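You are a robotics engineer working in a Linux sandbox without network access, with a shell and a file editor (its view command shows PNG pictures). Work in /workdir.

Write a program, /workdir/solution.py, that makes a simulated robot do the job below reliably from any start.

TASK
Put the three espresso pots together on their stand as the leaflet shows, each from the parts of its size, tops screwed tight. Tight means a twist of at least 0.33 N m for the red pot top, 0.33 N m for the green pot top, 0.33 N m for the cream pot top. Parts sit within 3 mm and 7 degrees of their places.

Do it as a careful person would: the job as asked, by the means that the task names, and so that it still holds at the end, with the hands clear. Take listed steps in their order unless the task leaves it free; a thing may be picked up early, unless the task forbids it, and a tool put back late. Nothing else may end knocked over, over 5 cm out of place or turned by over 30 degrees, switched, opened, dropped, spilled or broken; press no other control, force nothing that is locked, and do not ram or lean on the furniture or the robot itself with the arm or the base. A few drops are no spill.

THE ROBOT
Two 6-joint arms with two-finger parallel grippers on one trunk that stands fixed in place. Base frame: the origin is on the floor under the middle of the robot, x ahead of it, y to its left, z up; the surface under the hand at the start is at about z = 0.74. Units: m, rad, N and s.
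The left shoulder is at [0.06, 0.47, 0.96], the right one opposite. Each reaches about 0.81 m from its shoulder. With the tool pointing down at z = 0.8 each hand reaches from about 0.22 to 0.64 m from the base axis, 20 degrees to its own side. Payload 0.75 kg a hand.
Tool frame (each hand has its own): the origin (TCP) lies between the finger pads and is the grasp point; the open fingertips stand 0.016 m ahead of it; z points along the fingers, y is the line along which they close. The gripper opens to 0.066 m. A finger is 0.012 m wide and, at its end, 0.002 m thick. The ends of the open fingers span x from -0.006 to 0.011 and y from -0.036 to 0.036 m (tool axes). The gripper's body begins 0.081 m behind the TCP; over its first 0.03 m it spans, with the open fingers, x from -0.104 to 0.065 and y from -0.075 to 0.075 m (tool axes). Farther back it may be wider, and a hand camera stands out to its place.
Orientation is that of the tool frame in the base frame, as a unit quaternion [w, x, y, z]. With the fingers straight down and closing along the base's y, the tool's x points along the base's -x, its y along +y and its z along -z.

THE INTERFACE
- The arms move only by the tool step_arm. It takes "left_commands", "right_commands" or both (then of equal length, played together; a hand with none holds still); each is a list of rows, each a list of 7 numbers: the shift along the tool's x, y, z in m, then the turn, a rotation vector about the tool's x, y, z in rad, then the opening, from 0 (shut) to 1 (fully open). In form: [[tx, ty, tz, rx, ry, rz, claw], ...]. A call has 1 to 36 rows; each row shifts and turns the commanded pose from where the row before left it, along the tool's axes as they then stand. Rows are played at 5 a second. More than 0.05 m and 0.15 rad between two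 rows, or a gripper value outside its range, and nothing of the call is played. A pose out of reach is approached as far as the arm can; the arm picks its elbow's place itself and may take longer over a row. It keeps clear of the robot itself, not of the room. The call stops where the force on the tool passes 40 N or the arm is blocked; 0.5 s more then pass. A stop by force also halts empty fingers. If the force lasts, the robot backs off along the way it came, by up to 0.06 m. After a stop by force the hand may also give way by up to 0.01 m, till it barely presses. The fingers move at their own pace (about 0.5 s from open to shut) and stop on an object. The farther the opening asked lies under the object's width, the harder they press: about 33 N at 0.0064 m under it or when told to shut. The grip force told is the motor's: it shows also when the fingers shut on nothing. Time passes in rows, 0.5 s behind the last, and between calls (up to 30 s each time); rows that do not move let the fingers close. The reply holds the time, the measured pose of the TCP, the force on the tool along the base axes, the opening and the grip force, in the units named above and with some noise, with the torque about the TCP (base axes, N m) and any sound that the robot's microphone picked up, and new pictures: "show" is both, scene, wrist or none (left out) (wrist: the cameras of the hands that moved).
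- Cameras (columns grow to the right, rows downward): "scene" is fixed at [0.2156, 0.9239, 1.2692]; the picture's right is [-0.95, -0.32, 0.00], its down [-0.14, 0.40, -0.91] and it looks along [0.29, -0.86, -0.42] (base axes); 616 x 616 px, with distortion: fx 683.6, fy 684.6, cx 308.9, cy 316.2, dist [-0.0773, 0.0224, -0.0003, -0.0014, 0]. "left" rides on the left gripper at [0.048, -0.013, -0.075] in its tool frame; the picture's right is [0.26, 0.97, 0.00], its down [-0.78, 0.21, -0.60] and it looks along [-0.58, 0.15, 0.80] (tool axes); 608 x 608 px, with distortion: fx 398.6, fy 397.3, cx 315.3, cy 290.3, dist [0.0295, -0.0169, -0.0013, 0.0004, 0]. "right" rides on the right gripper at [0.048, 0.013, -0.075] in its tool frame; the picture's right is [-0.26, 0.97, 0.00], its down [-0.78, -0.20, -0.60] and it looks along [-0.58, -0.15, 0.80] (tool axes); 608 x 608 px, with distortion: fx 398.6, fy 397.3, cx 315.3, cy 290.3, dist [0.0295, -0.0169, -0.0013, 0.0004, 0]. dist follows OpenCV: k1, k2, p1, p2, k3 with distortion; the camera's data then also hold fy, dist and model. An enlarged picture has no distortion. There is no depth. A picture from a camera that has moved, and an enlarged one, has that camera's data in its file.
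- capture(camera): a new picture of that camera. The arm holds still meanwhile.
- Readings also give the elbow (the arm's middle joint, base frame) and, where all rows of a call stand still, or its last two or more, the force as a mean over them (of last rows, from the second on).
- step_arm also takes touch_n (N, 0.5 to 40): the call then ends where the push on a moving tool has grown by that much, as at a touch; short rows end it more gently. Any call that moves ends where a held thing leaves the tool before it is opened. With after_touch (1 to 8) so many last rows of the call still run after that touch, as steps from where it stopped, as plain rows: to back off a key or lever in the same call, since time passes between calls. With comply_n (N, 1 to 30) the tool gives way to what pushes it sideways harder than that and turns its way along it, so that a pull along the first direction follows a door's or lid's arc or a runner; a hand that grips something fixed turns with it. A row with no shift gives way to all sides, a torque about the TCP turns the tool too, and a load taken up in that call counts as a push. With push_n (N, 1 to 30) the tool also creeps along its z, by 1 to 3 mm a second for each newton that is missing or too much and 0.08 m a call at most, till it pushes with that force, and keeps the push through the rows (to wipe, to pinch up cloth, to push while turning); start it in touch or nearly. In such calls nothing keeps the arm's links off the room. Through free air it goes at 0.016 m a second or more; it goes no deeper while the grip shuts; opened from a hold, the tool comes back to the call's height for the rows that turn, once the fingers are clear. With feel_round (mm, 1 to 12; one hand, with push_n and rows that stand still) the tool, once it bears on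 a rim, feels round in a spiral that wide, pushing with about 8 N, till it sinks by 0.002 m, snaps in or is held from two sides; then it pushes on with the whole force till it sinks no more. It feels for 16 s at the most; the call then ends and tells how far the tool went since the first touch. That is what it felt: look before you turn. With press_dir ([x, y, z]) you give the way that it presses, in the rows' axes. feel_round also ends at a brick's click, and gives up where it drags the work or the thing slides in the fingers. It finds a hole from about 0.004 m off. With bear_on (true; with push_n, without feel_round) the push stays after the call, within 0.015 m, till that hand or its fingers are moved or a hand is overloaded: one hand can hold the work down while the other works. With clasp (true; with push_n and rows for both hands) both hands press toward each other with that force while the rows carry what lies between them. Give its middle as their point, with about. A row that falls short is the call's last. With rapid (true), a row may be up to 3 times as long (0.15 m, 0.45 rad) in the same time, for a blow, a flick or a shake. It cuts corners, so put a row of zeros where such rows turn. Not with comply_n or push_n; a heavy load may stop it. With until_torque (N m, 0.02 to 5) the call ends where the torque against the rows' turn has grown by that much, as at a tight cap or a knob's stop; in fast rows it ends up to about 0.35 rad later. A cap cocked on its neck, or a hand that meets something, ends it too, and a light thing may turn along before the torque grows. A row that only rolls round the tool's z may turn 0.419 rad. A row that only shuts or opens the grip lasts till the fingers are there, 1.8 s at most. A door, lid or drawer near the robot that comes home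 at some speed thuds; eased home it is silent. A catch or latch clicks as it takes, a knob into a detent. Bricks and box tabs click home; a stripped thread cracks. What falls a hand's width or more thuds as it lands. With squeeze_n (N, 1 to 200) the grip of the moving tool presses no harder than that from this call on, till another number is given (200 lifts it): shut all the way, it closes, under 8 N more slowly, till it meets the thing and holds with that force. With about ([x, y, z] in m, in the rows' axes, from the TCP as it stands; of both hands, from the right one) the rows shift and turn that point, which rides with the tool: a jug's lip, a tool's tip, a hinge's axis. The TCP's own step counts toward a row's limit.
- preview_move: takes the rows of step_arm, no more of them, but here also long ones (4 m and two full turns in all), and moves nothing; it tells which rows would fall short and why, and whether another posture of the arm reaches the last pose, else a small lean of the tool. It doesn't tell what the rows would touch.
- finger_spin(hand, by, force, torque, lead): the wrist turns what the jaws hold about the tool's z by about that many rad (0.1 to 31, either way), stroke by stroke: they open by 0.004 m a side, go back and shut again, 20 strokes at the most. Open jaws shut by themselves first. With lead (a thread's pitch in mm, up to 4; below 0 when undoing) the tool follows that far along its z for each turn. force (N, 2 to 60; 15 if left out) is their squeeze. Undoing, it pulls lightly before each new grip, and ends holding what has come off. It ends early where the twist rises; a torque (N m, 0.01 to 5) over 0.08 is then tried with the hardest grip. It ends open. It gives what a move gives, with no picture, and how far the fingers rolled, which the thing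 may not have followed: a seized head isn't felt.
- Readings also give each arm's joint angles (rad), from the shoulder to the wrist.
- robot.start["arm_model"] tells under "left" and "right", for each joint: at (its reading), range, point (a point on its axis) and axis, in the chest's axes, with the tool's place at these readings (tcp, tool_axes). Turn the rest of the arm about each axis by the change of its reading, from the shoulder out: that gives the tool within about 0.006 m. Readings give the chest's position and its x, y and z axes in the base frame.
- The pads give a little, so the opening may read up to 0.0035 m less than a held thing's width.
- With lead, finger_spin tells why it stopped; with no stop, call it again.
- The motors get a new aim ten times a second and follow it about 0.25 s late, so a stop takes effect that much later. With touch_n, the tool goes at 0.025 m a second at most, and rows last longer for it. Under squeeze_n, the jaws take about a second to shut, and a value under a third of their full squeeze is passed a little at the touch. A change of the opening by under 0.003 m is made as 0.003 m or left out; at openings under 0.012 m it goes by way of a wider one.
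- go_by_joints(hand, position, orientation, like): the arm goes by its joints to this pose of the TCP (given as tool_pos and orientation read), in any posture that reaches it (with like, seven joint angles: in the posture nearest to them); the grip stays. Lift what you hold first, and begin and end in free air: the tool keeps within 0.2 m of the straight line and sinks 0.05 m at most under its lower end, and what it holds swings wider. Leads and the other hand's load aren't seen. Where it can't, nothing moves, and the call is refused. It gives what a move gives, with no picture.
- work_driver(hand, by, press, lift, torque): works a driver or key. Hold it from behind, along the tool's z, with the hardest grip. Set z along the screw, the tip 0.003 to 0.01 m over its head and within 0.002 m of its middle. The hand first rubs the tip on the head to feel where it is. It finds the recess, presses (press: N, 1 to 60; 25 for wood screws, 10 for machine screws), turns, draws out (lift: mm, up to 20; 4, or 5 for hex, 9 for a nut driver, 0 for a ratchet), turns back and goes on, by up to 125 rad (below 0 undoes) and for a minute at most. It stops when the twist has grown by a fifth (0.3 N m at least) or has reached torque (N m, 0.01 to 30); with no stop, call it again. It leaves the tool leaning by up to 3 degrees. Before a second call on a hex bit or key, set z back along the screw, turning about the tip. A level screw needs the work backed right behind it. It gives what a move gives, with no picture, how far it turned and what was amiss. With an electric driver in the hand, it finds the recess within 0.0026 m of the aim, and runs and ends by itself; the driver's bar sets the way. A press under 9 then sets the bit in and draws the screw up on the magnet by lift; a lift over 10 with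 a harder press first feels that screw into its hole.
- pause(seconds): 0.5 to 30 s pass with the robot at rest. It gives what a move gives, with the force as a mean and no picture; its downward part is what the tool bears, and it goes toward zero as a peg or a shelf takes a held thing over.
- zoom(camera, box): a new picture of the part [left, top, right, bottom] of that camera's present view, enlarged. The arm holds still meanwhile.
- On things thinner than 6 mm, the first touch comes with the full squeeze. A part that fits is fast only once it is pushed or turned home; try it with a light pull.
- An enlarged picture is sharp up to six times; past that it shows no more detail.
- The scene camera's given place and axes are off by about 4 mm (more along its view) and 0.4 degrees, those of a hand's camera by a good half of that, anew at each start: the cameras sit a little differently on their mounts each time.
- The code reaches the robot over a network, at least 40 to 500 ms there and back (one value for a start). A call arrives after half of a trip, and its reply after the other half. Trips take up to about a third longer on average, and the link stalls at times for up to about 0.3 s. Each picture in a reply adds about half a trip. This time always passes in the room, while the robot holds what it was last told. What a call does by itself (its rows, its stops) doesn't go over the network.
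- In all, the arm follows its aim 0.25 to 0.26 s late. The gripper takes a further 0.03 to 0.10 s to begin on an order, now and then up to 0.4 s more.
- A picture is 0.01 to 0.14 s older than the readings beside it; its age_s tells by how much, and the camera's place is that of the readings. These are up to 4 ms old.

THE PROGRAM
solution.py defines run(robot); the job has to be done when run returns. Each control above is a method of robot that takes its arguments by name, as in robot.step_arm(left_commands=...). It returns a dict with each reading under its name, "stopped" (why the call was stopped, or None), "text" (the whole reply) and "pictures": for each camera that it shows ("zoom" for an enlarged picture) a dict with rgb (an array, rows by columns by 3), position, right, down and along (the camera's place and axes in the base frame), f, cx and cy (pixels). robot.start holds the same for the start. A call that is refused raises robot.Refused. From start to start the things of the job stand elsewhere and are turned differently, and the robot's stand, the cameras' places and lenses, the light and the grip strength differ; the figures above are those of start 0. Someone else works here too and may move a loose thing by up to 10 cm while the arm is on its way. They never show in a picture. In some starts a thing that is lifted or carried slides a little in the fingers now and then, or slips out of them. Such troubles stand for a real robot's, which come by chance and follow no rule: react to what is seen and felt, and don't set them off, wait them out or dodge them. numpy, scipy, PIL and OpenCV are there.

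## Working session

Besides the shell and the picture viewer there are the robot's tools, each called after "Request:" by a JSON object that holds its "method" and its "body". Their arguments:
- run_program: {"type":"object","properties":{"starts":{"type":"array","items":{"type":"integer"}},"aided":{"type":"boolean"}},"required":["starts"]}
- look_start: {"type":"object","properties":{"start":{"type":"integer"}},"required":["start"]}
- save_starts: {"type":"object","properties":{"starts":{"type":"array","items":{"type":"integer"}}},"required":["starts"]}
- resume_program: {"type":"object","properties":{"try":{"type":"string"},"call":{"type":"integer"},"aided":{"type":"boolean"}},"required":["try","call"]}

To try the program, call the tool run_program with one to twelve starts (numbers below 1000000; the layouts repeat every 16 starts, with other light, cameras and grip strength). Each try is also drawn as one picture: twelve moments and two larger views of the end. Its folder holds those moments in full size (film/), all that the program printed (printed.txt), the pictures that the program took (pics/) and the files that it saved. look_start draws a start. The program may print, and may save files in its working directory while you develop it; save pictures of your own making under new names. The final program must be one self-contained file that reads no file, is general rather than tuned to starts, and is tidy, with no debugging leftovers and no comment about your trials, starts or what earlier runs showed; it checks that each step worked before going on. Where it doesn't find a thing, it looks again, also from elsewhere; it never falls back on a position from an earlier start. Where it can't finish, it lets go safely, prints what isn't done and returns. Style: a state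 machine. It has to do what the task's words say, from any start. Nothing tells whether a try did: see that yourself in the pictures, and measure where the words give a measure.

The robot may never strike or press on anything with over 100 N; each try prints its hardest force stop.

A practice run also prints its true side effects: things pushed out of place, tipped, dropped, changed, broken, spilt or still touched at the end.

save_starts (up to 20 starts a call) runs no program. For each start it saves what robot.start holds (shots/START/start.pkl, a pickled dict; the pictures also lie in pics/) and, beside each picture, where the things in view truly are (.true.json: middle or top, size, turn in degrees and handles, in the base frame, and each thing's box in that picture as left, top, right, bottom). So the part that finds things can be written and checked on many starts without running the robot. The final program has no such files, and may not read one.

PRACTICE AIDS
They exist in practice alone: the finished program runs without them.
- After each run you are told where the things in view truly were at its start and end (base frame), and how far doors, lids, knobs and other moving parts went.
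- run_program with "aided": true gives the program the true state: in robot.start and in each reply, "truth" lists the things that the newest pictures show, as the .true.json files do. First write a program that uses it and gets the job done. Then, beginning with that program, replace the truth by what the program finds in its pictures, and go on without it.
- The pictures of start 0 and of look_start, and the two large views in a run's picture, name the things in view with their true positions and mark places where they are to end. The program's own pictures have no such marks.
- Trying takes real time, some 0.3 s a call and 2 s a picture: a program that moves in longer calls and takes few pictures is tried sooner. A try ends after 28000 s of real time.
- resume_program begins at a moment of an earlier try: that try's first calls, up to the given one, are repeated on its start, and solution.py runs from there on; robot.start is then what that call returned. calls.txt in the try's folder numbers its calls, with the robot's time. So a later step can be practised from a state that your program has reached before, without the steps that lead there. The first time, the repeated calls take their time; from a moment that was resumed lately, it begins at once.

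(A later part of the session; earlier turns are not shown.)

View /workdir/runs/057_start105/film.png

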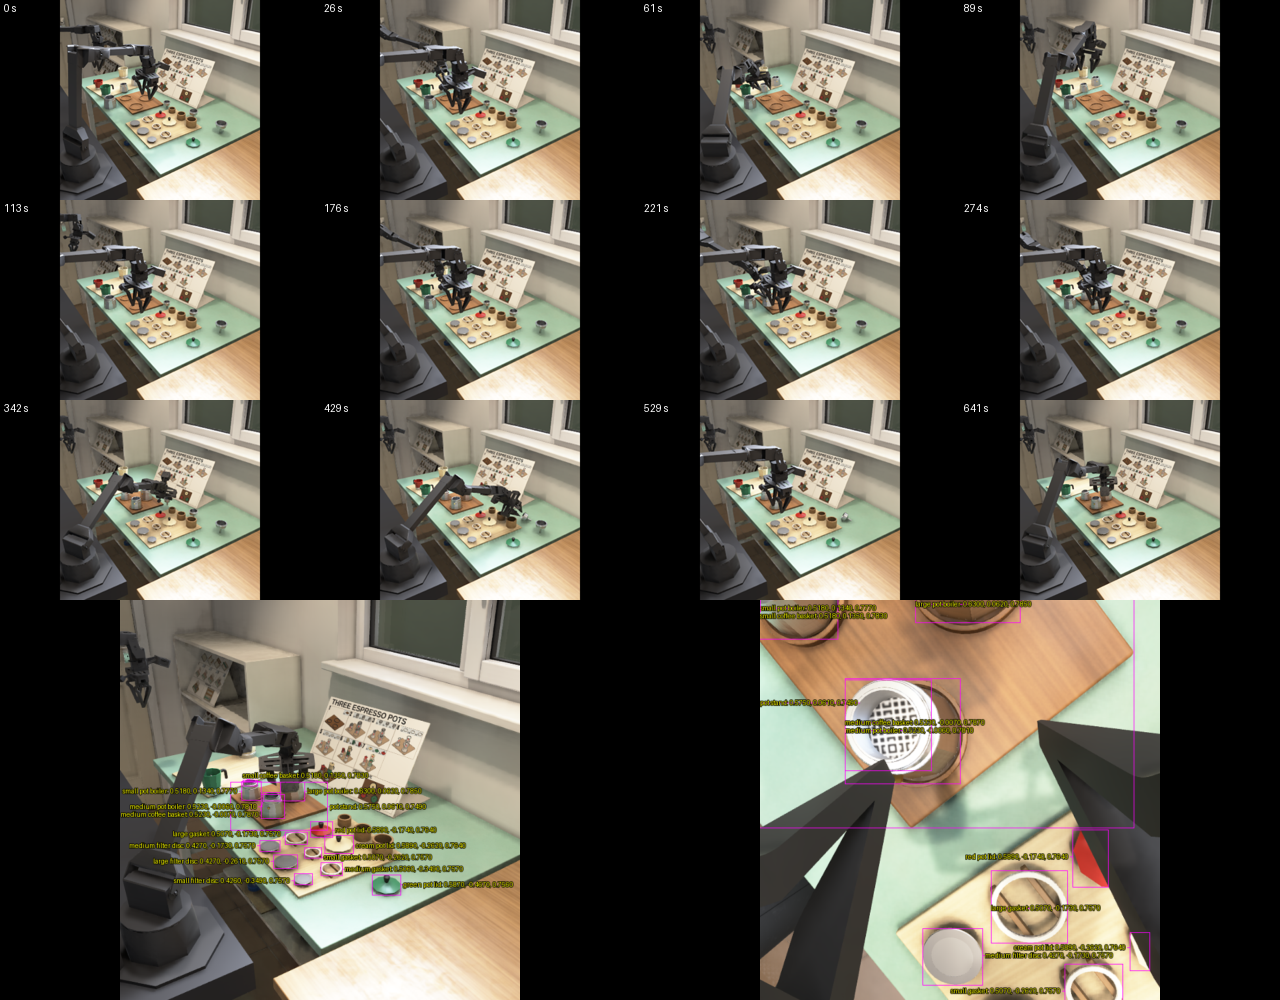

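```bash
cd /workdir; cat src/70_job.py | sed -n 1,330p
```

```text
# ---------------------------------------------------------------- the job

def way_out(pose):
    """The way nearest to straight up along which open fingers leave what is between them."""
    return unit(np.array([0, 0, 1.0]) - pose[Z, Y] * pose[:3, Y])


class Job:
    """The state machine. Each state is a method that does one step, checks it, and names the next state."""

    PATIENCE = 10
    SIGHTINGS = [(0.33, 0, 0, 0), (0.25, 0.1, -1, 0), (0.22, 0.4, -2.2, 0), (0.22, 0.35, 0, 0.3), (0.22, 0.8, 0, 0),
                 (0.22, 0.35, 0, -0.3), (0.25, 0.1, 1, 0), (0.22, 0.4, 2.2, 0)]
    SURVEY = np.array([(0.32, 0.08), (0.32, 0.3), (0.32, 0.54), (0.48, 0.44), (0.48, 0.18), (0.62, 0.08), (0.62, 0.32),
                       (0.62, 0.56), (0.76, 0.44), (0.76, 0.2)])
    CORNERS = np.array([(0.255, -0.72), (0.86, 0.66)])
    THREAD_LEAD, THREAD_DEPTH, TIGHT, AMPLE_TURN = 2.5 * MM / (2 * np.pi), 5 * MM, 0.33, 18.5

    def __init__(self, robot):
        self.robot, self.room = robot, Room()
        self.hands = [Hand(robot, side) for side in ("left", "right")]
        self.steps = [self.room.parts[kind, size] for kind in STEPS for size in range(3)]
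        self.state, self.setbacks = "calibrate", 0
        self.hand, self.part, self.way = self.hands[0], None, None
        self.origin, self.station, self.sighted = None, None, None
        self.looks, self.mishaps, self.lowerings, self.nudges = 0, 0, 0, 0
        self.span, self.inside = 0.0, False

    def step(self):
        try:
            self.state = getattr(self, self.state)()
        except (Trouble, ValueError, self.robot.Refused) as trouble:
            self.note(f"In state {self.state}: {trouble}")
            self.state = {"recover": "finish", "finish": None}.get(self.state, "recover")

    # ------------------------------------------------------------ helpers

    def note(self, setback):
        """Tells of a setback, and remembers where the hand was, so that the next try differs."""
        print(setback)
        (self.part or self).setbacks += 1
        if self.part:
            self.part.failures.append(self.hand.pose())

    def doubt(self):
        """Marks an insert that lies uppermost in the pot for a new check."""
        for part in self.room.pot(self.part.size)[-1:]:
            part.suspect |= part.INSERT

    def park(self, hand):
        if not hand.parked:
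            hand.open_to(FULL_OPENING)
            hand.follow(self.room.path(hand, shift(0.3, -0.47 * hand.mirror, 1.03) @ tool_down(0)))
            hand.parked = True

    def travel(self, hand, pose):
        """Takes a hand through free air to a pose, with the other one out of its way."""
        self.park(self.hands[hand is self.hands[0]])
        self.hand, hand.parked = hand, False
        hand.follow(self.room.path(hand, pose), speed=0.65 if hand.load else 1, rest=1)

    def overlook(self, places, distance, aside=0.0):
        """Views from above of some places on the table, each by the hand on that side."""
        views = []
        for place in sorted(places, key=lambda place: (place[Y] < 0) != (self.hand.side == "right")):
            hand, target = self.hands[int(place[Y] < 0)], np.r_[place[:2], TABLE]
            pose = self.room.sighting(hand, target, distance, 0.6 * hand.heading_to(target) + aside * hand.mirror, -0.25)
            if pose is not None:
                hand.open_to(FULL_OPENING)
                self.travel(hand, pose)
                views.append(hand.look())
        return views

    def search(self, views, low, high):
        """Looks in the views for all parts that have no pose."""
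        for view in views:
            view.cover([apply(self.room.leaflet, Leaflet.CORNERS)])
        wanted = [part for part in self.room.parts.values() if part.pose is None and (part in self.steps or not self.part)]
        area = Area(np.maximum(low, self.CORNERS[0]), np.minimum(high, self.CORNERS[1]))
        Search(views, area).find(wanted, self.room.known())
        self.room.left_end = max([self.room.left_end] + [part.pose[Y, 3] + 0.13 for part in self.room.known()])

    def look_at(self, part):
        return self.hand.look(apply(part.pose, [0, 0, part.shape.height * 0.6]), part.shape.radius + 28 * MM)

    def overhead(self, hand, part, aside=0.0):
        """A tool pose for a steep look at a part; None if the hand has none."""
        middle = apply(part.pose, part.middle)
        return self.room.sighting(hand, middle, 0.28, hand.heading_to(middle) + aside * hand.mirror, -0.2)

    def examine(self, part, view):
        """Measures a loose part anew. False if it isn't there."""
        fit = examined(part, view, near(self.room.known(part), part.pose, 70 * MM))
        perched = part.lowest(fit.pose) > TABLE + 25 * MM and not part.placed
        least = part.LEAST + (0.05 if lying(fit.pose) else -0.1 if perched else -0.05)
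        found = fit.support > least and part.lowest(fit.pose) > TABLE - 7 * MM
        if found:
            part.pose = part.oriented(fit.pose, [view])
        return found

    def hiders(self, thing):
        return near(self.room.known(thing), thing.pose, 0.2)

    def move_pot(self, thing, pose):
        """Gives a new pose to one thing of the pot in work; the others go along."""
        move = pose @ inverse(thing.pose)
        for other in {thing, *self.room.pot(self.part.size)}:
            other.pose = move @ other.pose

    def measure_seat(self):
        """Measures what takes the part anew, if it is in view. A closed boiler is first found by its disc."""
        seat, pot = self.room.seat_of(self.part), self.room.pot(self.part.size)
        view, guide = self.look_at(seat), pot[-1] if isinstance(self.part, Top) else seat
        hiders = self.hiders(guide)
        for reach in (4 * MM, 12 * MM):
            fit = seat_fit(guide, view, hiders, reach)
            if fit.support > 0.33 and guide.genuine(fit.pose, view, hiders):
                self.move_pot(guide, fit.pose)
                break
        else:
            if fit.count >= 25:
                if isinstance(guide, Boiler):
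                    guide.suspect = self.mishaps > 0
                raise Trouble(f"the place of the {self.part.name} is not seen")
        if guide is not seat and (fit := seat_fit(seat, view, self.hiders(seat))).support > 0.28:
            self.move_pot(seat, fit.pose)
        self.range_seat(view, 1.0)

    def range_seat(self, view, share):
        """A basket has the least play in its place: its boiler's pose is corrected by this share of a finer fit."""
        if isinstance(self.part, Basket) and self.way.final:
            seat = self.room.seat_of(self.part)
            fit = ranged_fit(seat, view, self.hiders(seat))
            if fit.support > 0.33 and fit.count > 40:
                self.move_pot(seat, nudged(seat.pose, share * between(seat.pose, fit.pose)))

    def measure_load(self, least, change=0.0):
        """Measures how the part lies in the fingers, with at least this support; a small change is left out."""
        hand, part = self.hand, self.part
        part.pose = hand.pose() @ hand.load_pose
        if self.mishaps > 2:
            return
        view = self.look_at(part)
        fit = held_fit(part, view, hand.pose())
        if fit.support < least and self.mishaps < 2:
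            raise Trouble(f"the {part.name} is not seen well in the fingers")
        moved = length(apply(fit.pose, part.points()) - apply(part.pose, part.points())).mean()
        if fit.support >= least and moved > change:
            part.pose, hand.load_pose = fit.pose, inverse(hand.pose()) @ fit.pose
        if change:
            self.range_seat(view, 0.5)

    def confirms(self, fit, view):
        """Whether a fit at the part's place is the part. A basket's bare flange looks like a gasket, but lies lower."""
        part, seat = self.part, self.room.seat_of(self.part)
        if isinstance(part, Gasket):
            bare = seat_fit(seat, view, near(self.room.known(seat, part), seat.pose, 0.2), 6 * MM)
            rise = (fit.pose - self.room.place_of(part))[Z, 3] / MM
            if rise < -3 or fit.support + 0.05 * min(rise, 1) < bare.support - 0.11:
                return False
        return fit.support > part.LEAST - 0.05 and part.genuine(fit.pose, view, self.hiders(part))

    def entry(self):
        """The height over its place at which the held part is still free, and the fingertips are clear of the pot."""
        tips = apply(inverse(self.hand.load_pose), Fingers(self.hand.opening).ends())[:, Z].min()
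        return max(self.part.ENTRY * MM, 2 * MM - self.part.level - tips) if self.way.final else 4 * MM

    def delivery(self):
        """The tool pose that has the held part at its place."""
        place = self.way.place
        if self.way.final:
            place = self.room.place_of(self.part)
            place = place @ turn(Z, self.part.SPINS[np.abs(wrapped(self.part.SPINS + yaw_of(place) - yaw_of(self.way.place))).argmin()])
        return place @ inverse(self.hand.load_pose)

    def easiest(self, nudges):
        """The hand and tool pose for a nudge, out of each hand's effort and pose; the hand in work is favoured."""
        hand = min(self.hands, key=lambda hand: nudges[hand][0] + 1.5 * (hand is not self.hand))
        self.nudges += 1
        return hand, nudges[hand][1]

    def reach(self, pose, point, height, way=None):
        """Brings the open fingers down round something from a height, along the way out or against a given one."""
        hand, above = self.hand, shift(*height * (way_out(pose) if way is None else way)) @ pose
        hand.glide(above, speed=0.4)
        hand.settle(above, point, across=1 * MM, along=2.5 * MM, tries=5)
        hand.glide(pose, speed=0.15)
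        hand.settle(pose, point, across=1 * MM, along=0.8 * MM, tries=5)

    def shut(self, squeeze, opening=0.0):
        """Closes the fingers; a part that shifts between them as they close may stop the call."""
        try:
            self.hand.grip(opening, squeeze_n=squeeze)
        except Trouble:
            self.hand.grip(opening)

    def draw_in(self):
        """Draws the fingers together inside a top, and checks that they have come off its wall."""
        opening = max(self.span - 19 * MM, 14 * MM)
        for rest in (1, 8):
            self.hand.grip(opening, rest)
            if self.hand.opening < opening + 6 * MM:
                return
        raise Trouble(f"the fingers are caught in the {self.part.name}")

    def let_go(self):
        """Frees the fingers from what they are round or in, and lifts them off it."""
        hand = self.hand
        hand.load = None
        if self.inside:
            self.draw_in()
        else:
            hand.grip(max(hand.opening + 9 * MM, 13 * MM))
        hand.withdraw(30 * MM * way_out(hand.pose()), speed=0.3)
        self.inside = False

    def holds(self):
        return self.hand.opening > max(1.5 * MM, 0.5 * self.part.width)

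    # ------------------------------------------------------------ getting to know the room

    def calibrate(self):
        """Finds the stand, and learns from sightings of it how the arms and cameras truly sit."""
        for hand in self.hands:
            hand.synchronise()
            self.park(hand)
            hand.find_mount(self.robot.capture(camera=hand.side)["pictures"][hand.side])
        middle, picture = np.array([0.5, 0, TABLE]), self.robot.capture(camera="scene")["pictures"]["scene"]
        fit = find_stand(View(picture, camera_pose(picture)), middle)
        fit = fit or next(filter(None, (find_stand(view, middle) for view in self.overlook([(0.5, 0.1), (0.5, -0.1)], 0.42))), None)
        if fit is None:
            raise Trouble("the stand is not seen")
        calibration = Calibration(self.hands, shift(*fit.pose[:2, 3], TABLE) @ turn(Z, yaw_of(fit.pose)))
        for hand, (distance, lean, roll, side) in itertools.product(self.hands, self.SIGHTINGS):
            target = calibration.stand[:3, 3]
            pose = self.room.sighting(hand, target, distance, hand.heading_to(target), lean, turn(X, side) @ turn(Z, roll))
            if pose is not None:
                self.travel(hand, pose)
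                view = hand.look()
                start = slid(Stand(), calibration.stand, [view], 0.03 if hand.sightings else 0.06)[0]
                fit = Fit(Stand(), start, [0.02] * 3 + [0.06] * 3, [view], np.array([10, 7, 5, 3, 2, 1.5]) * MM)
                if fit.support > 0.45:
                    calibration.add(view, fit)
                    calibration.solve()
        if min(len(hand.sightings) for hand in self.hands) < 4:
            raise Trouble("the stand was not seen from enough sides")
        self.room.set_stand(calibration.stand)
        return "survey"

    def survey(self):
        """Looks over the whole table for the leaflet and the loose parts; again from elsewhere if one is missing.

        A part that has slipped and lies nowhere on the table may have fallen into its place.
        """
        room = self.room
        before = {part: part.pose for part in self.steps if not part.placed}
        for part in before:
            part.pose = None
        for offset, distance, aside in (((0, 0), 0.42, 0), ((0.03, 0.05), 0.36, 0.7)):
            views = self.overlook([*(self.SURVEY + offset), *((self.SURVEY + offset) * [1, -1])], distance, aside)
            room.leaflet = find_leaflet(views, room.stand) if room.leaflet is None else room.leaflet
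            if room.leaflet is not None:
                self.search(views, *self.CORNERS)
                room.bare = room.bare or bare_spots(views)
                if all(part.pose is not None for part in self.steps):
                    break
            views.clear()
        for part, pose in before.items():
            part.pose = pose if part.pose is None else part.pose
        if room.leaflet is None:
            raise Trouble("the leaflet is not seen")
        for size in range(3):
            cup, basket = room.parts[Cup, size], room.parts[Basket, size]
            if cup.pose is None and basket.pose is not None and not basket.placed and not lying(basket.pose):
                cup.pose = shift(*basket.pose[:2, 3], BOARD) if basket.pose[Z, 3] > TABLE + 5 * MM else None
        if self.part and self.part.pose is None and self.part.lost_at is not None:
            self.part.pose = room.place_of(self.part)
            return "verify"
        return "choose"

    def locate(self):
        """Looks for a part round the spot where it was last. One that was lost at its place may sit there after all."""
        part, place = self.part, self.room.place_of(self.part)
        part.lost_at, part.pose = apply(part.pose, part.middle), None
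        at_home = length((part.lost_at - place[:3, 3])[:2]) < 35 * MM and self.looks < 3
        offsets = np.array([(-0.06, 0), (0.03, 0.07), (0.03, -0.07)]) @ turn(Z, part.setbacks)[:2, :2]
        views = [] if at_home and not self.looks else self.overlook(part.lost_at[:2] + offsets, 0.33)
        if views:
            self.search(views, part.lost_at[:2] - 0.2, part.lost_at[:2] + 0.2)
        if part.pose is None and at_home:
            part.pose, self.station = place, None
            return "verify"
        return "unhook" if part.pose is not None and part.hooked(part.pose, place) and self.nudges < 4 else "choose"

    # ------------------------------------------------------------ moving a part

    def choose(self):
        """Takes the leaflet's next step, for the pots not given up: a missing part first, else the least troubled one."""
        lost = {part.size for part in self.steps if part.setbacks > self.PATIENCE and not part.done()}
        due = [part for part in self.steps if part.size not in lost and not part.done()]
        if not due:
            return "finish"
        self.part = min((part for part in due if type(part) is type(due[0])),
                        key=lambda part: (part.pose is not None, part.setbacks // 3))
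        self.looks, self.nudges, self.station, self.sighted = 0, 0, None, None
        suspect = self.room.suspect(self.part.size)
        if suspect and not self.room.on_pot(self.part):
            self.part, suspect.suspect, suspect.placed = suspect, False, False
            return "verify"
        if self.part.pose is None:
            self.part.setbacks += self.PATIENCE // 2
            return "survey"
        if self.part.placed:
            return "enter"
        self.way = self.room.route(self.hands, self.part)
        if self.way.cost == np.inf:
            self.note(f"No hand can take the {self.part.name} where it is seen.")
            return "inspect" if self.part.setbacks % 3 else "locate"
        return "approach"

    def inspect(self):
        """Measures a part that seems out of reach from close above."""
        part, hand = self.part, self.hands[int(self.part.pose[Y, 3] < 0)]
        pose = self.overhead(hand, part, 0.3 * (part.setbacks % 3 - 1))
        if pose is not None:
            hand.open_to(FULL_OPENING)
            self.travel(hand, pose)
            if self.examine(part, self.look_at(part)):
```

```bash
cd /workdir; cat src/20_arm.py; sed -n 240,256p runs/057_start105/calls.txt | cut -c1-300; ls runs/057_start105/pics | head -50; cat fo.py
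```

```text
# ---------------------------------------------------------------- the arms

UPPER_ARM, FOREARM, HAND, ELBOW_BEND = 0.3059, 0.3001, 0.1998, 0.196
FULL_OPENING = 66 * MM
REAL_JOINTS = [0, 1, 3, 4, 5, 6]
JOINT_RANGE = np.array([[-3.0, -1.7, 0.5, -2.95, 0.17, -3.0], [3.0, 1.205, 3.0, 2.95, 2.14, 3.0]])
LAG = np.array([[-2, 0, -7, -1, -5, -2], [2, 6, 1, 1, -1, 2]]) * 1e-3
SHOULDER_LAG_PER_LEVER = np.array([-0.09, -0.025])
STIFFNESS = np.array([170, 275, 280, 75, 75, 14.0])
STEP_DOUBT = np.array([1.2, 1.5, 2.5, 2, 2.5, 3]) * 1e-3
REVERSAL_DOUBT = np.array([1.6, 9, 4, 2.2, 3.2, 3.5]) * 1e-3


class Arm:
    """Kinematics of one arm, and moves that allow for the sag and friction of its soft joints.

    Joint vectors are as the motors read them. Poses are true ones: they include the joint
    offsets, the flex and the base's misplacement that the calibration has found.
    """

    def __init__(self, robot, side):
        self.robot, self.side = robot, side
        self.mirror = -1 if side == "left" else 1
        self.signs = np.array([self.mirror, 1, 1, self.mirror, 1, self.mirror])
        start = robot.start
        self.shoulder = np.add(start["arm_model"][side]["point"][1], start["chest position"])
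        self.offsets, self.flex, self.base = np.zeros(6), np.zeros(6), np.eye(4)
        self.trim = np.zeros(6)
        self.rising = np.ones(6, bool)
        self.claw = 1.0
        self.read(start)
        self.aim, self.lately = self.q.copy(), self.q
        tool = self.frames(self.q)[5]
        self.mount = inverse(tool) @ camera_pose(start["pictures"][side])

    def frames(self, q):
        """The frame of each joint; the last is the tool's."""
        q = np.asarray(q)
        waist = shift(*self.shoulder) @ turn(Z, q[..., 0])
        upper = waist @ turn(Y, q[..., 1] + ELBOW_BEND)
        fore = upper @ shift(z=UPPER_ARM) @ turn(Y, q[..., 2] - ELBOW_BEND)
        roll = fore @ shift(z=FOREARM) @ turn(Z, q[..., 3])
        wrist = roll @ turn(Y, q[..., 4])
        return waist, upper, fore, roll, wrist, wrist @ shift(z=HAND) @ turn(Z, q[..., 5])

    def jacobian(self, q, point=(0, 0, 0)):
        """Motion of a point of the tool, and the tool's turn, per radian of each joint."""
        frames = self.frames(q)
        tip = (frames[5] @ shift(*point))[..., :3, 3]
        axes = np.stack([f[..., :3, k] for f, k in zip(frames, (Z, Y, Y, Z, Y, Z))], -2)
        levers = tip[..., None, :] - np.stack([f[..., :3, 3] for f in frames], -2)
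        return np.swapaxes(np.concatenate([np.cross(axes, levers), axes], -1), -1, -2)

    def levers(self, q):
        return -self.jacobian(q)[..., 2, :]

    def pose(self, q=None):
        q = self.q if q is None else q
        return self.base @ self.frames(q + self.offsets + self.flex * self.levers(q))[5]

    def solve(self, pose):
        """Joint angles of an ideal arm for a tool pose; NaN where it is out of reach."""
        wrist = pose[..., :3, 3] - HAND * pose[..., :3, 2] - self.shoulder
        waist = np.arctan2(wrist[..., 1], wrist[..., 0])
        out, up = np.hypot(wrist[..., 0], wrist[..., 1]), wrist[..., 2]
        cosine = (out ** 2 + up ** 2 - UPPER_ARM ** 2 - FOREARM ** 2) / (2 * UPPER_ARM * FOREARM)
        bend = np.arccos(np.where(np.abs(cosine) < 1, cosine, np.nan))
        upper = np.arctan2(out, up) - np.arctan2(FOREARM * np.sin(bend), UPPER_ARM + FOREARM * np.cos(bend))
        m = turn(Y, -upper - bend) @ turn(Z, -waist) @ pose
        return np.stack([waist, upper - ELBOW_BEND, bend + ELBOW_BEND,
                         np.arctan2(m[..., 1, 2], m[..., 0, 2]), np.arccos(np.clip(m[..., 2, 2], -1, 1)),
                         np.arctan2(m[..., 2, 1], -m[..., 2, 0])], -1)

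    def joints(self, pose):
        """The readings at which the tool truly has this pose."""
        q = self.solve(inverse(self.base) @ pose) - self.offsets
        return q - self.flex * self.levers(q)

    def margin(self, q):
        """How far joint vectors stay within the usable range; negative if they do not."""
        return np.nan_to_num(np.minimum(q - JOINT_RANGE[0], JOINT_RANGE[1] - q).min(-1), nan=-1.0)

    def read(self, reply):
        """Takes in the readings of a reply; the finely given TCP refines the coarse joint angles."""
        q = np.array(reply[self.side + "_joint angles"])[REAL_JOINTS] * self.signs
        slope = self.jacobian(q)[:3]
        miss = reply[self.side + "_tool_pos"] - self.frames(q)[5][:3, 3]
        self.q = q + slope.T @ np.linalg.solve(slope @ slope.T + 0.03 * np.eye(3), miss)
        self.opening, self.force = reply[self.side + "_opening"], length(reply[self.side + "_force"])
        self.twist = reply[self.side + "_wrist_torque"][Z]
        self.reply = reply
        return reply

    def lag(self, q, rising):
        """How far the command has to lead the joints while each of them rises or falls."""
        lag = np.where(rising, LAG[1], LAG[0])
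        lag[1] += SHOULDER_LAG_PER_LEVER[int(rising[1])] * self.levers(q)[1]
        return lag

    def at_ease(self):
        """The command that keeps the arm where it is without a push."""
        return self.q + (self.lag(self.q, np.ones(6, bool)) + self.lag(self.q, np.zeros(6, bool))) / 2

    def rows(self, aims, claw):
        """Rows for step_arm that take the commanded pose through these joint vectors."""
        rows = []
        poses = self.frames(np.vstack([self.aim, aims]))[5]
        for last, pose in zip(poses, poses[1:]):
            step = between(last, pose)
            count = int(max(length(step[:3]) / 0.049, length(step[3:]) / 0.148)) + 1
            for k in range(count):
                axes = nudged(last, step * k / count)[:3, :3]
                rows.append([*(step[:3] @ axes / count), *(step[3:] @ axes / count), claw])
        self.aim = np.array(aims[-1])
        return np.array(rows).tolist()

    def send(self, aims, **options):
        rows = self.rows(aims, self.claw)
        for first in range(0, len(rows), 36):
            command = {self.side + "_commands": rows[first:first + 36]}
            reply = self.read(self.robot.step_arm(**command, **options))
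            self.lately = aims[max(length(aims - self.q).argmin() - 3, 0)]
            if reply["stopped"]:
                self.aim, self.trim, self.rising[1] = self.q.copy(), np.zeros(6), True
                raise Trouble(f"the {self.side} arm was stopped: {reply['stopped']}")
            if "hand out of reach" in reply["text"]:
                self.synchronise()
                if first + 36 < len(rows) or length(self.aim - aims[-1]) > 0.2:
                    raise Trouble(f"the {self.side} arm fell short of its aim")
        return reply

    def synchronise(self):
        """Makes the commanded pose known again by sending the arm to where it already is."""
        self.aim = self.at_ease()
        pose = self.frames(self.aim)[5]
        x, y, z, w = Rotation.from_matrix(pose[:3, :3]).as_quat()
        with contextlib.suppress(self.robot.Refused):
            self.read(self.robot.go_by_joints(hand=self.side, position=pose[:3, 3].tolist(), orientation=[w, x, y, z],
                                              like=self.reply[self.side + "_joint angles"]))

    def paced(self, path, speed):
        """One joint vector a row along the path, with a gentle start and end."""
        poses = self.frames(path)[5]
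        turned = length(np.diff(poses[:, :3, :3], axis=0).reshape(-1, 9)) / np.sqrt(2)
        cost = np.max([length(np.diff(poses[:, :3, 3], axis=0)) / 0.04, turned / 0.125,
                       np.abs(np.diff(path, axis=0)).max(1) / 0.2], axis=0) / speed
        cost = np.r_[0, np.cumsum(cost + 1e-9)]
        count = int(np.ceil(cost[-1] + 1.4))
        steps = np.minimum(np.minimum(np.arange(count), np.arange(count)[::-1]) + 1.0, 2.5)
        moments = np.cumsum(steps) / steps.sum() * cost[-1]
        return np.stack([np.interp(moments, cost, column) for column in path.T], 1)

    def order(self, q, point=(0, 0, 0), push=0):
        """The command that holds the arm at q while a point of the tool pushes down with so many newtons."""
        return q + self.lag(q, self.rising) + self.trim - push * self.jacobian(q, point)[Z] / STIFFNESS

    def follow(self, path, speed=1.0, rest=0, point=(0, 0, 0), push=0):
        """Moves along a path of joint vectors. After a rest in free air, the lag that is left trims the next move."""
        if self.margin(path[1:]).min() < -0.04:
            raise Trouble(f"a pose is out of the {self.side} arm's reach")
        points = self.paced(path, speed)
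        aims = []
        for step, q in zip(np.diff(np.vstack([path[0], points]), axis=0), points):
            self.rising = np.where(np.abs(step) > 3e-4, step > 0, self.rising)
            self.trim = self.trim * np.exp(-np.abs(step).max() / 0.2)
            aims.append(self.order(q, point, push))
        self.send(aims + aims[-1:] * rest)
        if rest and not push:
            self.learn_trim()

    def press(self, q, point, pushes, opening):
        """Stays at q, sets the fingers, and pushes down with each force in turn."""
        self.open_to(opening)
        self.send([self.order(q, point, push) for push in pushes])

    def learn_trim(self):
        self.trim = np.clip(self.aim - self.q - self.lag(self.q, self.rising), -0.025, 0.025)

    def straight(self, *poses):
        """Joint path along straight lines from the present pose through the poses."""
        corners = [self.pose(), *poses]
        return self.joints(np.array([corners[0]] + [
            nudged(a, between(a, b) * share) for a, b in zip(corners, corners[1:]) for share in np.linspace(0.1, 1, 10)]))

    def glide(self, *poses, **options):
        self.follow(self.straight(*poses), **options)

    def withdraw(self, step, speed=0.4):
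        """Shifts the tool by a step, or as much of it as the arm can."""
        path = self.straight(shift(*step) @ self.pose())
        able = np.cumprod(self.margin(path[1:]) > -0.04).sum()
        if able:
            self.follow(path[:able + 1], speed)

    def miss(self, pose, point):
        """The step that takes a point of the tool to where this pose has it."""
        return between(self.pose() @ shift(*point), pose @ shift(*point))

    def inch(self, step, point, scale):
        """A small step of a point of the tool, by the joints that are the least likely to stick or jump."""
        slope, wanted = self.jacobian(self.q, point) / scale[:, None], step / scale
        best, least = np.zeros(6), np.inf
        for chosen in map(np.array, itertools.product((False, True), repeat=6)):
            if chosen.any():
                change = np.zeros(6)
                change[chosen] = np.linalg.lstsq(slope[:, chosen], wanted, rcond=None)[0]
                doubt = np.where((change > 0) == self.rising, STEP_DOUBT, REVERSAL_DOUBT) + 0.1 * np.abs(change)
                cost = np.sum((wanted - slope @ change) ** 2) + 0.5 * np.sum((doubt * length(slope.T))[chosen] ** 2)
                if cost < least:
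                    best, least = change, cost
        rising = np.where(best != 0, best > 0, self.rising)
        aim = self.aim + best + self.lag(self.q, rising) - self.lag(self.q, self.rising)
        self.rising = rising
        self.send([aim])

    def held_up(self):
        """Whether the command lies so far under the tool that something must be in its way."""
        return (self.frames(self.q + self.lag(self.q, self.rising))[5] - self.frames(self.aim)[5])[Z, 3] > 11 * MM

    def settle(self, pose, point=(0, 0, 0), across=0.4 * MM, along=0.7 * MM, tries=8, sag=0.0):
        """Inches through free air until a point of the tool is where this pose has it; less strictly with each try.

        With a sag, the tool may stay under the pose, but gives up once it has sunk by more than that.
        """
        scale = np.array([across, across, along, 0.025, 0.025, 0.05])
        for count in range(tries + 1):
            miss = self.miss(pose, point)
            if 0 < sag < miss[Z]:
                return False
            miss[Z] = min(miss[Z], 1 * MM) if sag else miss[Z]
            close = abs(miss[Z]) < along and max(length(miss[:2]) / across, *np.abs(miss / scale)[3:]) < 1 + 0.06 * count
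            if count and self.held_up():
                self.send([self.at_ease()])
                return close
            if close or count == tries:
                self.learn_trim()
                return close
            self.inch(miss, point, scale)

    def sink(self, pose, point, stride=3 * MM):
        """Lowers a point of the tool straight toward its place, and ends its push. False if it is held up on the way."""
        scale = np.array([0.4 * MM, 0.4 * MM, 1 * MM, 0.03, 0.03, 0.06])
        owed = 0.0
        while True:
            miss = self.miss(pose, point)
            if miss[Z] > -0.5 * MM or owed > (6.5 if miss[Z] < -2 * MM else 2.5) * MM:
                break
            step = min(stride, 1 * MM - miss[Z])
            self.inch(np.r_[miss[:2], -step, miss[3:]], point, scale)
            owed = max(0.0, 0.9 * owed + step - (self.miss(pose, point)[Z] - miss[Z]))
        if owed > 1.5 * MM:
            self.send([self.at_ease()])
        return self.miss(pose, point)[Z] > -4.2 * MM

    def open_to(self, opening):
        """Sets the opening that the fingers take with the next move."""
        self.claw = float(np.clip(opening / FULL_OPENING, 0, 1))

    def grip(self, opening, rest=0, **options):
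        self.open_to(opening)
        return self.send([self.aim] * (1 + rest), **options)


def camera_pose(picture):
    pose = shift(*picture["position"])
    pose[:3, :3] = Rotation.from_matrix(np.array([picture[k] for k in ("right", "down", "along")]).T).as_matrix()
    return pose
240 410.0 s capture
241 411.9 s step_arm
242 412.2 s capture
243 414.3 s step_arm
244 414.6 s zoom
245 423.0 s step_arm
246 423.3 s zoom
247 428.8 s step_arm
248 430.2 s step_arm
249 431.2 s step_arm
250 432.2 s step_arm
251 434.3 s step_arm
252 435.8 s step_arm
253 437.6 s pause
254 438.6 s go_by_joints
255 439.8 s step_arm
256 441.6 s step_arm
278_right.json
278_right.png
280_zoom.json
280_zoom.png
282_zoom.json
282_zoom.png
295_zoom.json
295_zoom.png
305_zoom.json
305_zoom.png
307_zoom.json
307_zoom.png
319_zoom.json
319_zoom.png
334_zoom.json
334_zoom.png
335_zoom.json
335_zoom.png
337_zoom.json
337_zoom.png
343_zoom.json
343_zoom.png
347_zoom.json
347_zoom.png
349_zoom.json
349_zoom.png
364_right.json
364_right.png
366_right.json
366_right.png
368_right.json
368_right.png
371_zoom.json
371_zoom.png
380_zoom.json
380_zoom.png
381_zoom.json
381_zoom.png
383_zoom.json
383_zoom.png
391_zoom.json
391_zoom.png
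"""fo.py RUN n n n ... : pictures with the logged fits drawn in"""
from dv import *
def fits(run):
    out=[]
    with open(run+'/fits.pkl','rb') as f:
        while True:
            try: out.append(pickle.load(f))
            except EOFError: return out
def viewof(run,n):
    p=loadpic(glob.glob(run+'/p%04d_*.pkl'%n)[0]); v=View(p,p['pose']); v.cover([apply(p['tool'],h) for h in Fingers(p['opening']).hulls()]); v.tool=p['tool']; v.q=p['q']; v.side=p['side']; v.opening=p['opening']; return v
def runof(a): return glob.glob('runs/%s*'%a)[0] if not os.path.isdir('runs/'+a) else 'runs/'+a
def overlay(run,n,F):
    v=viewof(run,n); im=v.rgb.copy()
    for (m,kind,nm,before,pose,sup,loc) in F:
        if m==n and len(loc[0]):
            for u in v.project(apply(pose,loc[0])): cv2.circle(im,(int(u[0]*16),int(u[1]*16)),22,(255,0,255) if kind=='seat_fit' else (0,90,255),-1,cv2.LINE_AA,4)
    return im
if __name__=='__main__':
    ims=[];lab=[]
    for a in sys.argv[1:]:
        if '_' in a: run=runof(a); F=fits(run); continue
        a=str(min(int(p.split('/p')[-1][:4]) for p in glob.glob(run+'/p[0-9][0-9][0-9][0-9]_*.pkl') if int(p.split('/p')[-1][:4])>=int(a)))
        ims.append(overlay(run,int(a),F)); lab.append(run[5:]+' '+a)
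    n=len(ims); c=2 if n<=2 else 3 if n<=6 else 4 if n<=12 else 5
    sheet(ims,c,min(608,1500//c),labels=lab)
```

```bash
cd /workdir; cat src/70_job.py | sed -n 330,660p
```

```text
            if self.examine(part, self.look_at(part)):
                part.pose = part.levelled(part.pose)
                toppled = isinstance(part, Basket) and lying(part.pose)
                return "fetch" if toppled and self.room.route(self.hands, part).cost == np.inf else "choose"
        return "locate"

    def fetch(self):
        """Brings a toppled basket that is too far out for a proper grip nearer, by a pinch of its wall or its stem."""
        part, room, back = self.part, self.room, shift(z=-25 * MM)
        for measured in (False, True):
            way = min((room.fetching(hand, part) for hand in self.hands), key=lambda way: way.cost)
            if way.cost == np.inf:
                raise Trouble(f"no hand can fetch the {part.name}")
            hand, pose = way.hand, part.pose @ way.grasp
            hand.open_to(part.PINCH * MM)
            self.travel(hand, shift(z=20 * MM) @ pose @ back if measured else room.vantage(hand, pose @ back, part, part))
            if not measured:
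                self.examine(part, self.look_at(part))
        self.reach(pose, Fingers.TIP, 25 * MM, -pose[:3, Z])
        self.shut(15)
        if hand.opening < 1.5 * MM:
            raise Trouble(f"the fingers did not close on the {part.name}")
        hand.load, hand.load_pose = part, inverse(hand.pose()) @ part.pose
        hand.withdraw([0, 0, 40 * MM], speed=0.3)
        pose = way.place @ inverse(hand.load_pose)
        self.travel(hand, shift(z=30 * MM) @ pose)
        hand.glide(shift(z=3 * MM) @ pose, speed=0.2, rest=1)
        part.pose, hand.load = way.place, None
        hand.grip(part.PINCH * MM)
        hand.glide(hand.pose() @ back, shift(z=25 * MM) @ hand.pose() @ back, speed=0.3)
        return "choose"

    def unsighted(self):
        """Whether the part will hide its place once it is held, and the hand has not measured that place yet."""
        return isinstance(self.part, Top) and self.way.final and self.sighted is not self.way.hand

    def sight(self):
        """Measures the part's place with the empty hand, turned as it will bring the part."""
        part, hand, room, seat = self.part, self.way.hand, self.room, self.room.seat_of(self.part)
        hand.open_to(FULL_OPENING)
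        self.travel(hand, room.vantage(hand, self.way.place @ self.way.grasp, part, seat, room.pot(part.size)[1:]))
        self.measure_seat()
        self.sighted = hand
        return "approach"

    def close_vantage(self):
        """A tool pose over the grasp from which the camera sees the part."""
        part, hand, pose = self.part, self.way.hand, self.part.pose @ self.way.grasp
        hand.open_to(part.width + 14 * MM)
        return self.room.vantage(hand, shift(*part.over() * way_out(pose)) @ pose, part, part)

    def approach(self):
        """Measures the part from close by with the hand turned as it will take it; or from above, if that view is poor."""
        if self.unsighted():
            return "sight"
        part, hand, pose, steep = self.part, self.way.hand, self.close_vantage(), None
        if unit((pose @ hand.mount)[:3, 3] - apply(part.pose, part.middle))[Z] < 0.45 or part.setbacks % 2:
            steep = self.overhead(hand, part)
        self.travel(hand, pose if steep is None else steep)
        if not self.examine(part, self.look_at(part)):
            self.note(f"The {part.name} is not where it was.")
            return "locate"
        part.pose, self.looks = part.levelled(part.pose), self.looks + 1
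        self.way = self.room.route(self.hands if self.looks < 3 else [hand], part)
        if self.way.cost == np.inf:
            raise Trouble(f"no hand can take the {part.name}")
        turned = steep is None and length(between(pose, part.pose @ self.way.grasp)[3:]) > 0.4
        if self.unsighted() or self.looks < 4 and (self.way.hand is not hand or turned):
            return "approach"
        return "take" if steep is None else "align"

    def align(self):
        """Corrects a measure from above by a look with the hand turned as it will take the part."""
        part = self.part
        self.travel(self.hand, self.close_vantage())
        fit = flat_fit(part, self.look_at(part), near(self.room.known(part), part.pose, 70 * MM))
        if fit.support < 0.15:
            self.note(f"The {part.name} is no longer seen.")
            return "locate"
        part.pose = part.levelled(fit.pose) if fit.support > 0.3 else part.pose
        return "take"

    def take(self):
        """Grips the part, checks its width, and lifts it."""
        part, hand = self.part, self.hand
        self.reach(part.pose @ self.way.grasp, Fingers.TIP, part.over())
        self.shut(part.SQUEEZE)
        if not self.holds() or not -3.5 * MM < hand.opening - part.width < part.SLACK * MM:
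            raise Trouble(f"the fingers did not close on the {part.name} as they should")
        if part.HOLD:
            self.shut(part.HOLD)
        pads = Fingers.TIP - [0, 0, part.bite]
        hand.load, hand.load_pose = part, inverse(hand.pose()) @ part.pose
        self.origin, self.mishaps = part.pose, 0
        hand.load_pose[Y, 3] -= apply(hand.load_pose @ self.way.grasp, pads)[Y]
        lifts = np.array([shift(z=height * MM) for height in (20, 35, 50, 65, 80)])
        gaps = self.room.clearance(apply(lifts @ hand.pose(), hand.points()), [part])
        hand.withdraw(lifts[np.argmax(gaps >= min(8 * MM, gaps.max())), :3, 3], speed=0.3)
        return "carry"

    def carry(self):
        """Brings the part over its place, and measures both from there."""
        part, hand, room = self.part, self.hand, self.room
        pose = shift(z=part.hover()) @ self.delivery()
        seat, measuring = room.seat_of(part), self.way.final and not self.sighted
        others = [other for other in room.pot(part.size) if other is not seat]
        self.travel(hand, room.vantage(hand, pose, part, seat, others) if measuring else shift(z=20 * MM) @ pose)
        if not self.holds():
            raise Trouble(f"the {part.name} has slipped out")
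        self.measure_load(part.CLEAR - 0.13)
        if measuring:
            self.measure_seat()
        self.lowerings = 0
        return "lower"

    def lower(self):
        """Lines the part up, lowers it as far as the fingers allow, and lets go; or lifts it again if it is held up."""
        part, hand, final = self.part, self.hand, self.way.final
        heights = max(part.hover(), self.entry() + 5 * MM), self.entry() + 3 * MM
        hand.glide(*(shift(z=height) @ self.delivery() for height in heights), speed=0.3, rest=1)
        self.measure_load(0.25, 1 * MM)
        nearer = unit(((hand.pose() @ hand.mount) - part.pose)[:3, 3] * [1, 1, 0]) * part.AIMS[self.lowerings] * MM
        pose, point = shift(*nearer) @ self.delivery(), apply(hand.load_pose, [0, 0, part.nose * final])
        spare = 0.5 * MM if part.INSERT and final else 1 * MM
        above = shift(z=self.entry() + spare + self.lowerings * 0.7 * MM) @ pose
        ready = hand.settle(above, point, along=2 * spare + 0.8 * MM, tries=12, sag=part.SAG * MM)
        if not (part.INSERT and final):
            ready = hand.sink(shift(z=1 * MM if part.TIPPY else -1 * MM) @ pose, point)
        self.lowerings += 1
        if not ready and self.lowerings < len(part.AIMS):
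            return "lower"
        part.pose = pose @ hand.load_pose
        self.let_go()
        self.station, self.looks = hand.pose(), 0
        return "verify" if final else "choose"

    def verify(self):
        """Checks that the part sits in its place. A look that leaves doubt is followed by one from above."""
        part, hand, room = self.part, self.hand, self.room
        place, self.looks = room.place_of(part), self.looks + 1
        part.pose = shift(*place[:3, 3]) @ turn(Z, yaw_of(part.pose))
        steep = self.overhead(hand, part, 0.5 * (self.looks - 1)) if self.station is None or self.looks > 1 else None
        station = shift(z=-15 * MM) @ (hand.pose() if self.station is None else self.station)
        self.travel(hand, room.vantage(hand, station, part, part, room.pot(part.size)) if steep is None else steep)
        view = self.look_at(part)
        fit = placed_fit(part, view, self.hiders(part))
        if part.hooked(fit.pose, place) and fit.support > (0.45 if steep is None else 0.3) and self.nudges < 4:
            part.pose = fit.pose
            return "unhook"
        if not self.confirms(fit, view):
            self.note(f"The {part.name} is not seen in its place.")
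            if self.looks == 1:
                return "verify"
            self.doubt()
            return "locate"
        part.pose = part.oriented(fit.pose, [view])
        base = room.parts[Boiler, part.size] if isinstance(part, Disc) else room.seat_of(part)
        borne = base.genuine(base.pose, view, self.hiders(base))
        if steep is not None and (fit := seat_fit(base, view, self.hiders(base), 6 * MM)).support > 0.38:
            part.pose = shift(*(base.pose - fit.pose)[:3, 3]) @ part.pose
        if borne and part.sits(place, lenient=self.nudges > 2):
            part.pose = place if part.INSERT else shift(z=(place - part.pose)[Z, 3]) @ part.levelled(part.pose)
            part.placed = True
            return "choose"
        if borne and part.nearly_sits(place) and self.nudges < 4:
            return "centre"
        if part.INSERT and self.looks == 1:
            return "verify"
        self.note(f"The {part.name} does not sit well.")
        self.doubt()
        return "choose"

    def centre(self):
        """Nudges an insert home by a light pinch of the boiler's neck; behind its middle, where that is too wide."""
        part, boiler = self.part, self.room.parts[Boiler, self.part.size]
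        miss, radius, room_to_spare = (part.pose - boiler.pose)[:2, 3], boiler.width / 2, FULL_OPENING / 2 - 1.5 * MM
        way = unit(part.pose[:2, Z] if tilt_of(part.pose) > 2 * DEG and length(miss) < 3 * MM else miss)
        half = min(room_to_spare - length(miss) / 2, radius)
        back = np.sqrt(radius ** 2 - half ** 2) + 7.5 * MM if half < radius else 0
        aside = unit(miss) * max(0, half + length(miss) - room_to_spare)
        hand, pose = self.easiest({hand: self.room.pinch(hand, boiler, way, back) for hand in self.hands})
        hand.open_to(FULL_OPENING)
        self.travel(hand, shift(z=35 * MM) @ pose)
        self.reach(shift(*aside) @ pose, Fingers.TIP, 18 * MM)
        hand.settle(pose, Fingers.TIP, across=1 * MM, along=1.2 * MM, tries=4)
        self.shut(6, 2 * half - 2.5 * MM if back else 0)
        self.let_go()
        self.station, self.looks = hand.pose(), 0
        return "verify"

    def unhook(self):
        """Tips a hooked basket upright by a sweep of the shut fingers toward its raised side, so that it drops home."""
        basket, boiler = self.part, self.room.seat_of(self.part)
        way = -unit(basket.pose[:3, Z] * [1, 1, 0])
        hand, pose = self.easiest({hand: self.room.sweep(hand, basket, way) for hand in self.hands})
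        stroke = (boiler.pose[:3, 3] - basket.rim(basket.pose)) @ way + boiler.width / 2 - 8 * MM
        hand.open_to(0)
        self.travel(hand, shift(z=35 * MM) @ pose)
        self.reach(pose, Fingers.TIP, 16 * MM)
        hand.glide(shift(*stroke * way) @ pose, speed=0.05, rest=1)
        hand.glide(pose, speed=0.2)
        self.let_go()
        hand.open_to(FULL_OPENING)
        self.station, self.looks = None, 0
        return "verify"

    # ------------------------------------------------------------ screwing a top

    def enter(self):
        """Puts the fingers into the top, and spreads them to feel its width."""
        top = self.part
        self.way = self.room.strokes(self.hands, top)
        if self.way.cost == np.inf:
            raise Trouble(f"no hand can turn the {top.name}")
        hand, hub = self.way.hand, top.hub(self.way.lean)
        hand.open_to(max(top.span - 20 * MM, 15 * MM))
        self.travel(hand, self.room.vantage(hand, shift(z=25 * MM) @ top.spread(self.way, 1), top, top))
        if not self.examine(top, self.look_at(top)):
            self.note(f"The {top.name} is not seen on its boiler.")
            top.placed, self.looks = False, 0
            return "locate"
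        top.pose, top.drift = top.levelled(top.pose), 0.0
        top.turned, top.push = min(top.turned, self.AMPLE_TURN - 2.5), min(top.push, 20)
        self.inside, self.span = True, top.span
        self.reach(top.spread(self.way, 1), hub, 25 * MM)
        hand.grip(top.span + 2 * MM, rest=2, squeeze_n=200)
        self.span = hand.opening - np.clip(0.47 * (top.span + 2 * MM - hand.opening), 0, 3 * MM)
        return "stroke"

    def stroke(self):
        """Turns the top by one stroke and feels the twist. The push lets the boiler slip on the stand only when it is tight."""
        top, hand, way = self.part, self.hand, self.way
        hub, poses, ahead = top.hub(way.lean), top.spread(way, np.linspace(1, -1, 9)), turn(Z, way.heading)[:3, X]
        offsets = np.array([shift(*share * top.drift * ahead) for share in np.linspace(0.4, 1, 9)])
        arc, pressed = hand.joints(poses), hand.joints(offsets @ poses)
        hand.press(arc[0], hub, (0, 0, 4, 8), self.span - 2 * MM)
        hand.press(pressed[0], hub, (12, top.push), self.span + 3 * MM)
        strain = hand.force
        hand.follow(pressed, speed=0.6, rest=1, point=hub, push=top.push)
        miss, strain = hand.miss(poses[-1], hub)[:3], max(strain, hand.force)
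        if miss[Z] < -10 * MM:
            raise Trouble(f"the fingers have lost the {top.name}")
        top.twists.append(hand.twist)
        hand.press(arc[-1], hub, (8, 0), self.span - 2 * MM)
        self.draw_in()
        if top.turned * self.THREAD_LEAD < self.THREAD_DEPTH:
            top.pose = shift(z=-2 * way.half * self.THREAD_LEAD) @ top.pose
        top.turned += 2 * way.half
        if (top.rises()[-3:] > self.TIGHT + 0.03).sum() >= 2 or top.turned > self.AMPLE_TURN + 3 * (way.lean < 0.4):
            return "leave"
        top.drift = np.clip(top.drift + 0.6 * miss @ ahead, -8 * MM, 8 * MM)
        if top.turned > 8 and top.push < 21 or top.turned > 13.5 and strain < 31:
            top.push = min(top.push + 3, 31)
        elif strain > 37:
            top.push -= 2
        hand.follow(np.vstack([hand.q, arc[::-1]]), rest=1)
        hand.settle(top.spread(way, 1), hub, across=1 * MM, along=2 * MM, tries=2)
        return "stroke"

    def leave(self):
        """Takes the fingers out, and checks that the top has gone down its thread and is tight."""
        top, hand = self.part, self.hand
        self.let_go()
        self.travel(hand, self.room.vantage(hand, shift(z=-15 * MM) @ hand.pose(), top, top))
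        if not self.examine(top, self.look_at(top)):
            raise Trouble(f"the {top.name} is not seen")
        depth = self.room.place_of(top)[Z, 3] - top.pose[Z, 3]
        twist = top.rises()[-8:].max()
        top.pose = top.levelled(top.pose)
        top.tight = depth > 3 * MM and (twist > self.TIGHT or top.turned > self.AMPLE_TURN)
        print(f"The {top.name} has gone down by {depth / MM:.1f} mm, and a twist of {twist:.2f} N m was felt.")
        if not top.tight:
            self.note(f"The {top.name} is not tight yet.")
            top.setbacks, top.placed = top.setbacks + 2, depth > 0.5 * MM
            top.turned, top.twists = max(depth, 0) / self.THREAD_LEAD, []
        return "choose"

    # ------------------------------------------------------------ setbacks, and the end

    def recover(self):
        """Frees the hand after a setback, keeping hold of a part if it still can go on with it."""
        hand, part, lately = self.hand, self.part, self.hand.lately
        hand.read(self.robot.pause(seconds=1))
        hand.synchronise()
        if part and length((hand.pose() - self.room.seats[part.size].pose)[:2, 3]) < 0.11:
            self.doubt()
        if hand.load and self.holds() and self.mishaps < 4:
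            hand.withdraw([0, 0, 20 * MM])
            self.mishaps += 1
            if self.mishaps > 1:
                self.way, hand.load_pose = self.way._replace(place=self.origin, final=False), inverse(self.way.grasp)
            elif self.way.final and not hand.margin(hand.joints(self.delivery())) > 0:
                part.pose, grasp = self.origin, inverse(hand.load_pose)
                self.way = self.way._replace(place=self.room.putting(hand, part, self.way.place, grasp, part.SPINS)[1])
            return "carry"
        if hand.load and not self.holds():
            part.pose, hand.load, self.looks = hand.pose(lately) @ hand.load_pose, None, 0
            hand.withdraw([0, 0, 30 * MM])
            return "locate"
        if part is None:
            return "finish" if self.setbacks > 2 else "calibrate" if self.room.stand is None else "survey"
        self.let_go()
        return "choose"

    def finish(self):
        """Takes the hands clear, and tells what is not done."""
        for part in self.steps:
            if not part.done():
                print(f"Not done: the {part.name} is not {'tight' if part.placed else 'in its place'}.")
        for hand in sorted(self.hands, key=lambda hand: hand is not self.hand):
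            if hand is not self.hand or not self.inside:
                self.park(hand)


def run(robot):
    job = Job(robot)
    while job.state:
        job.step()
```

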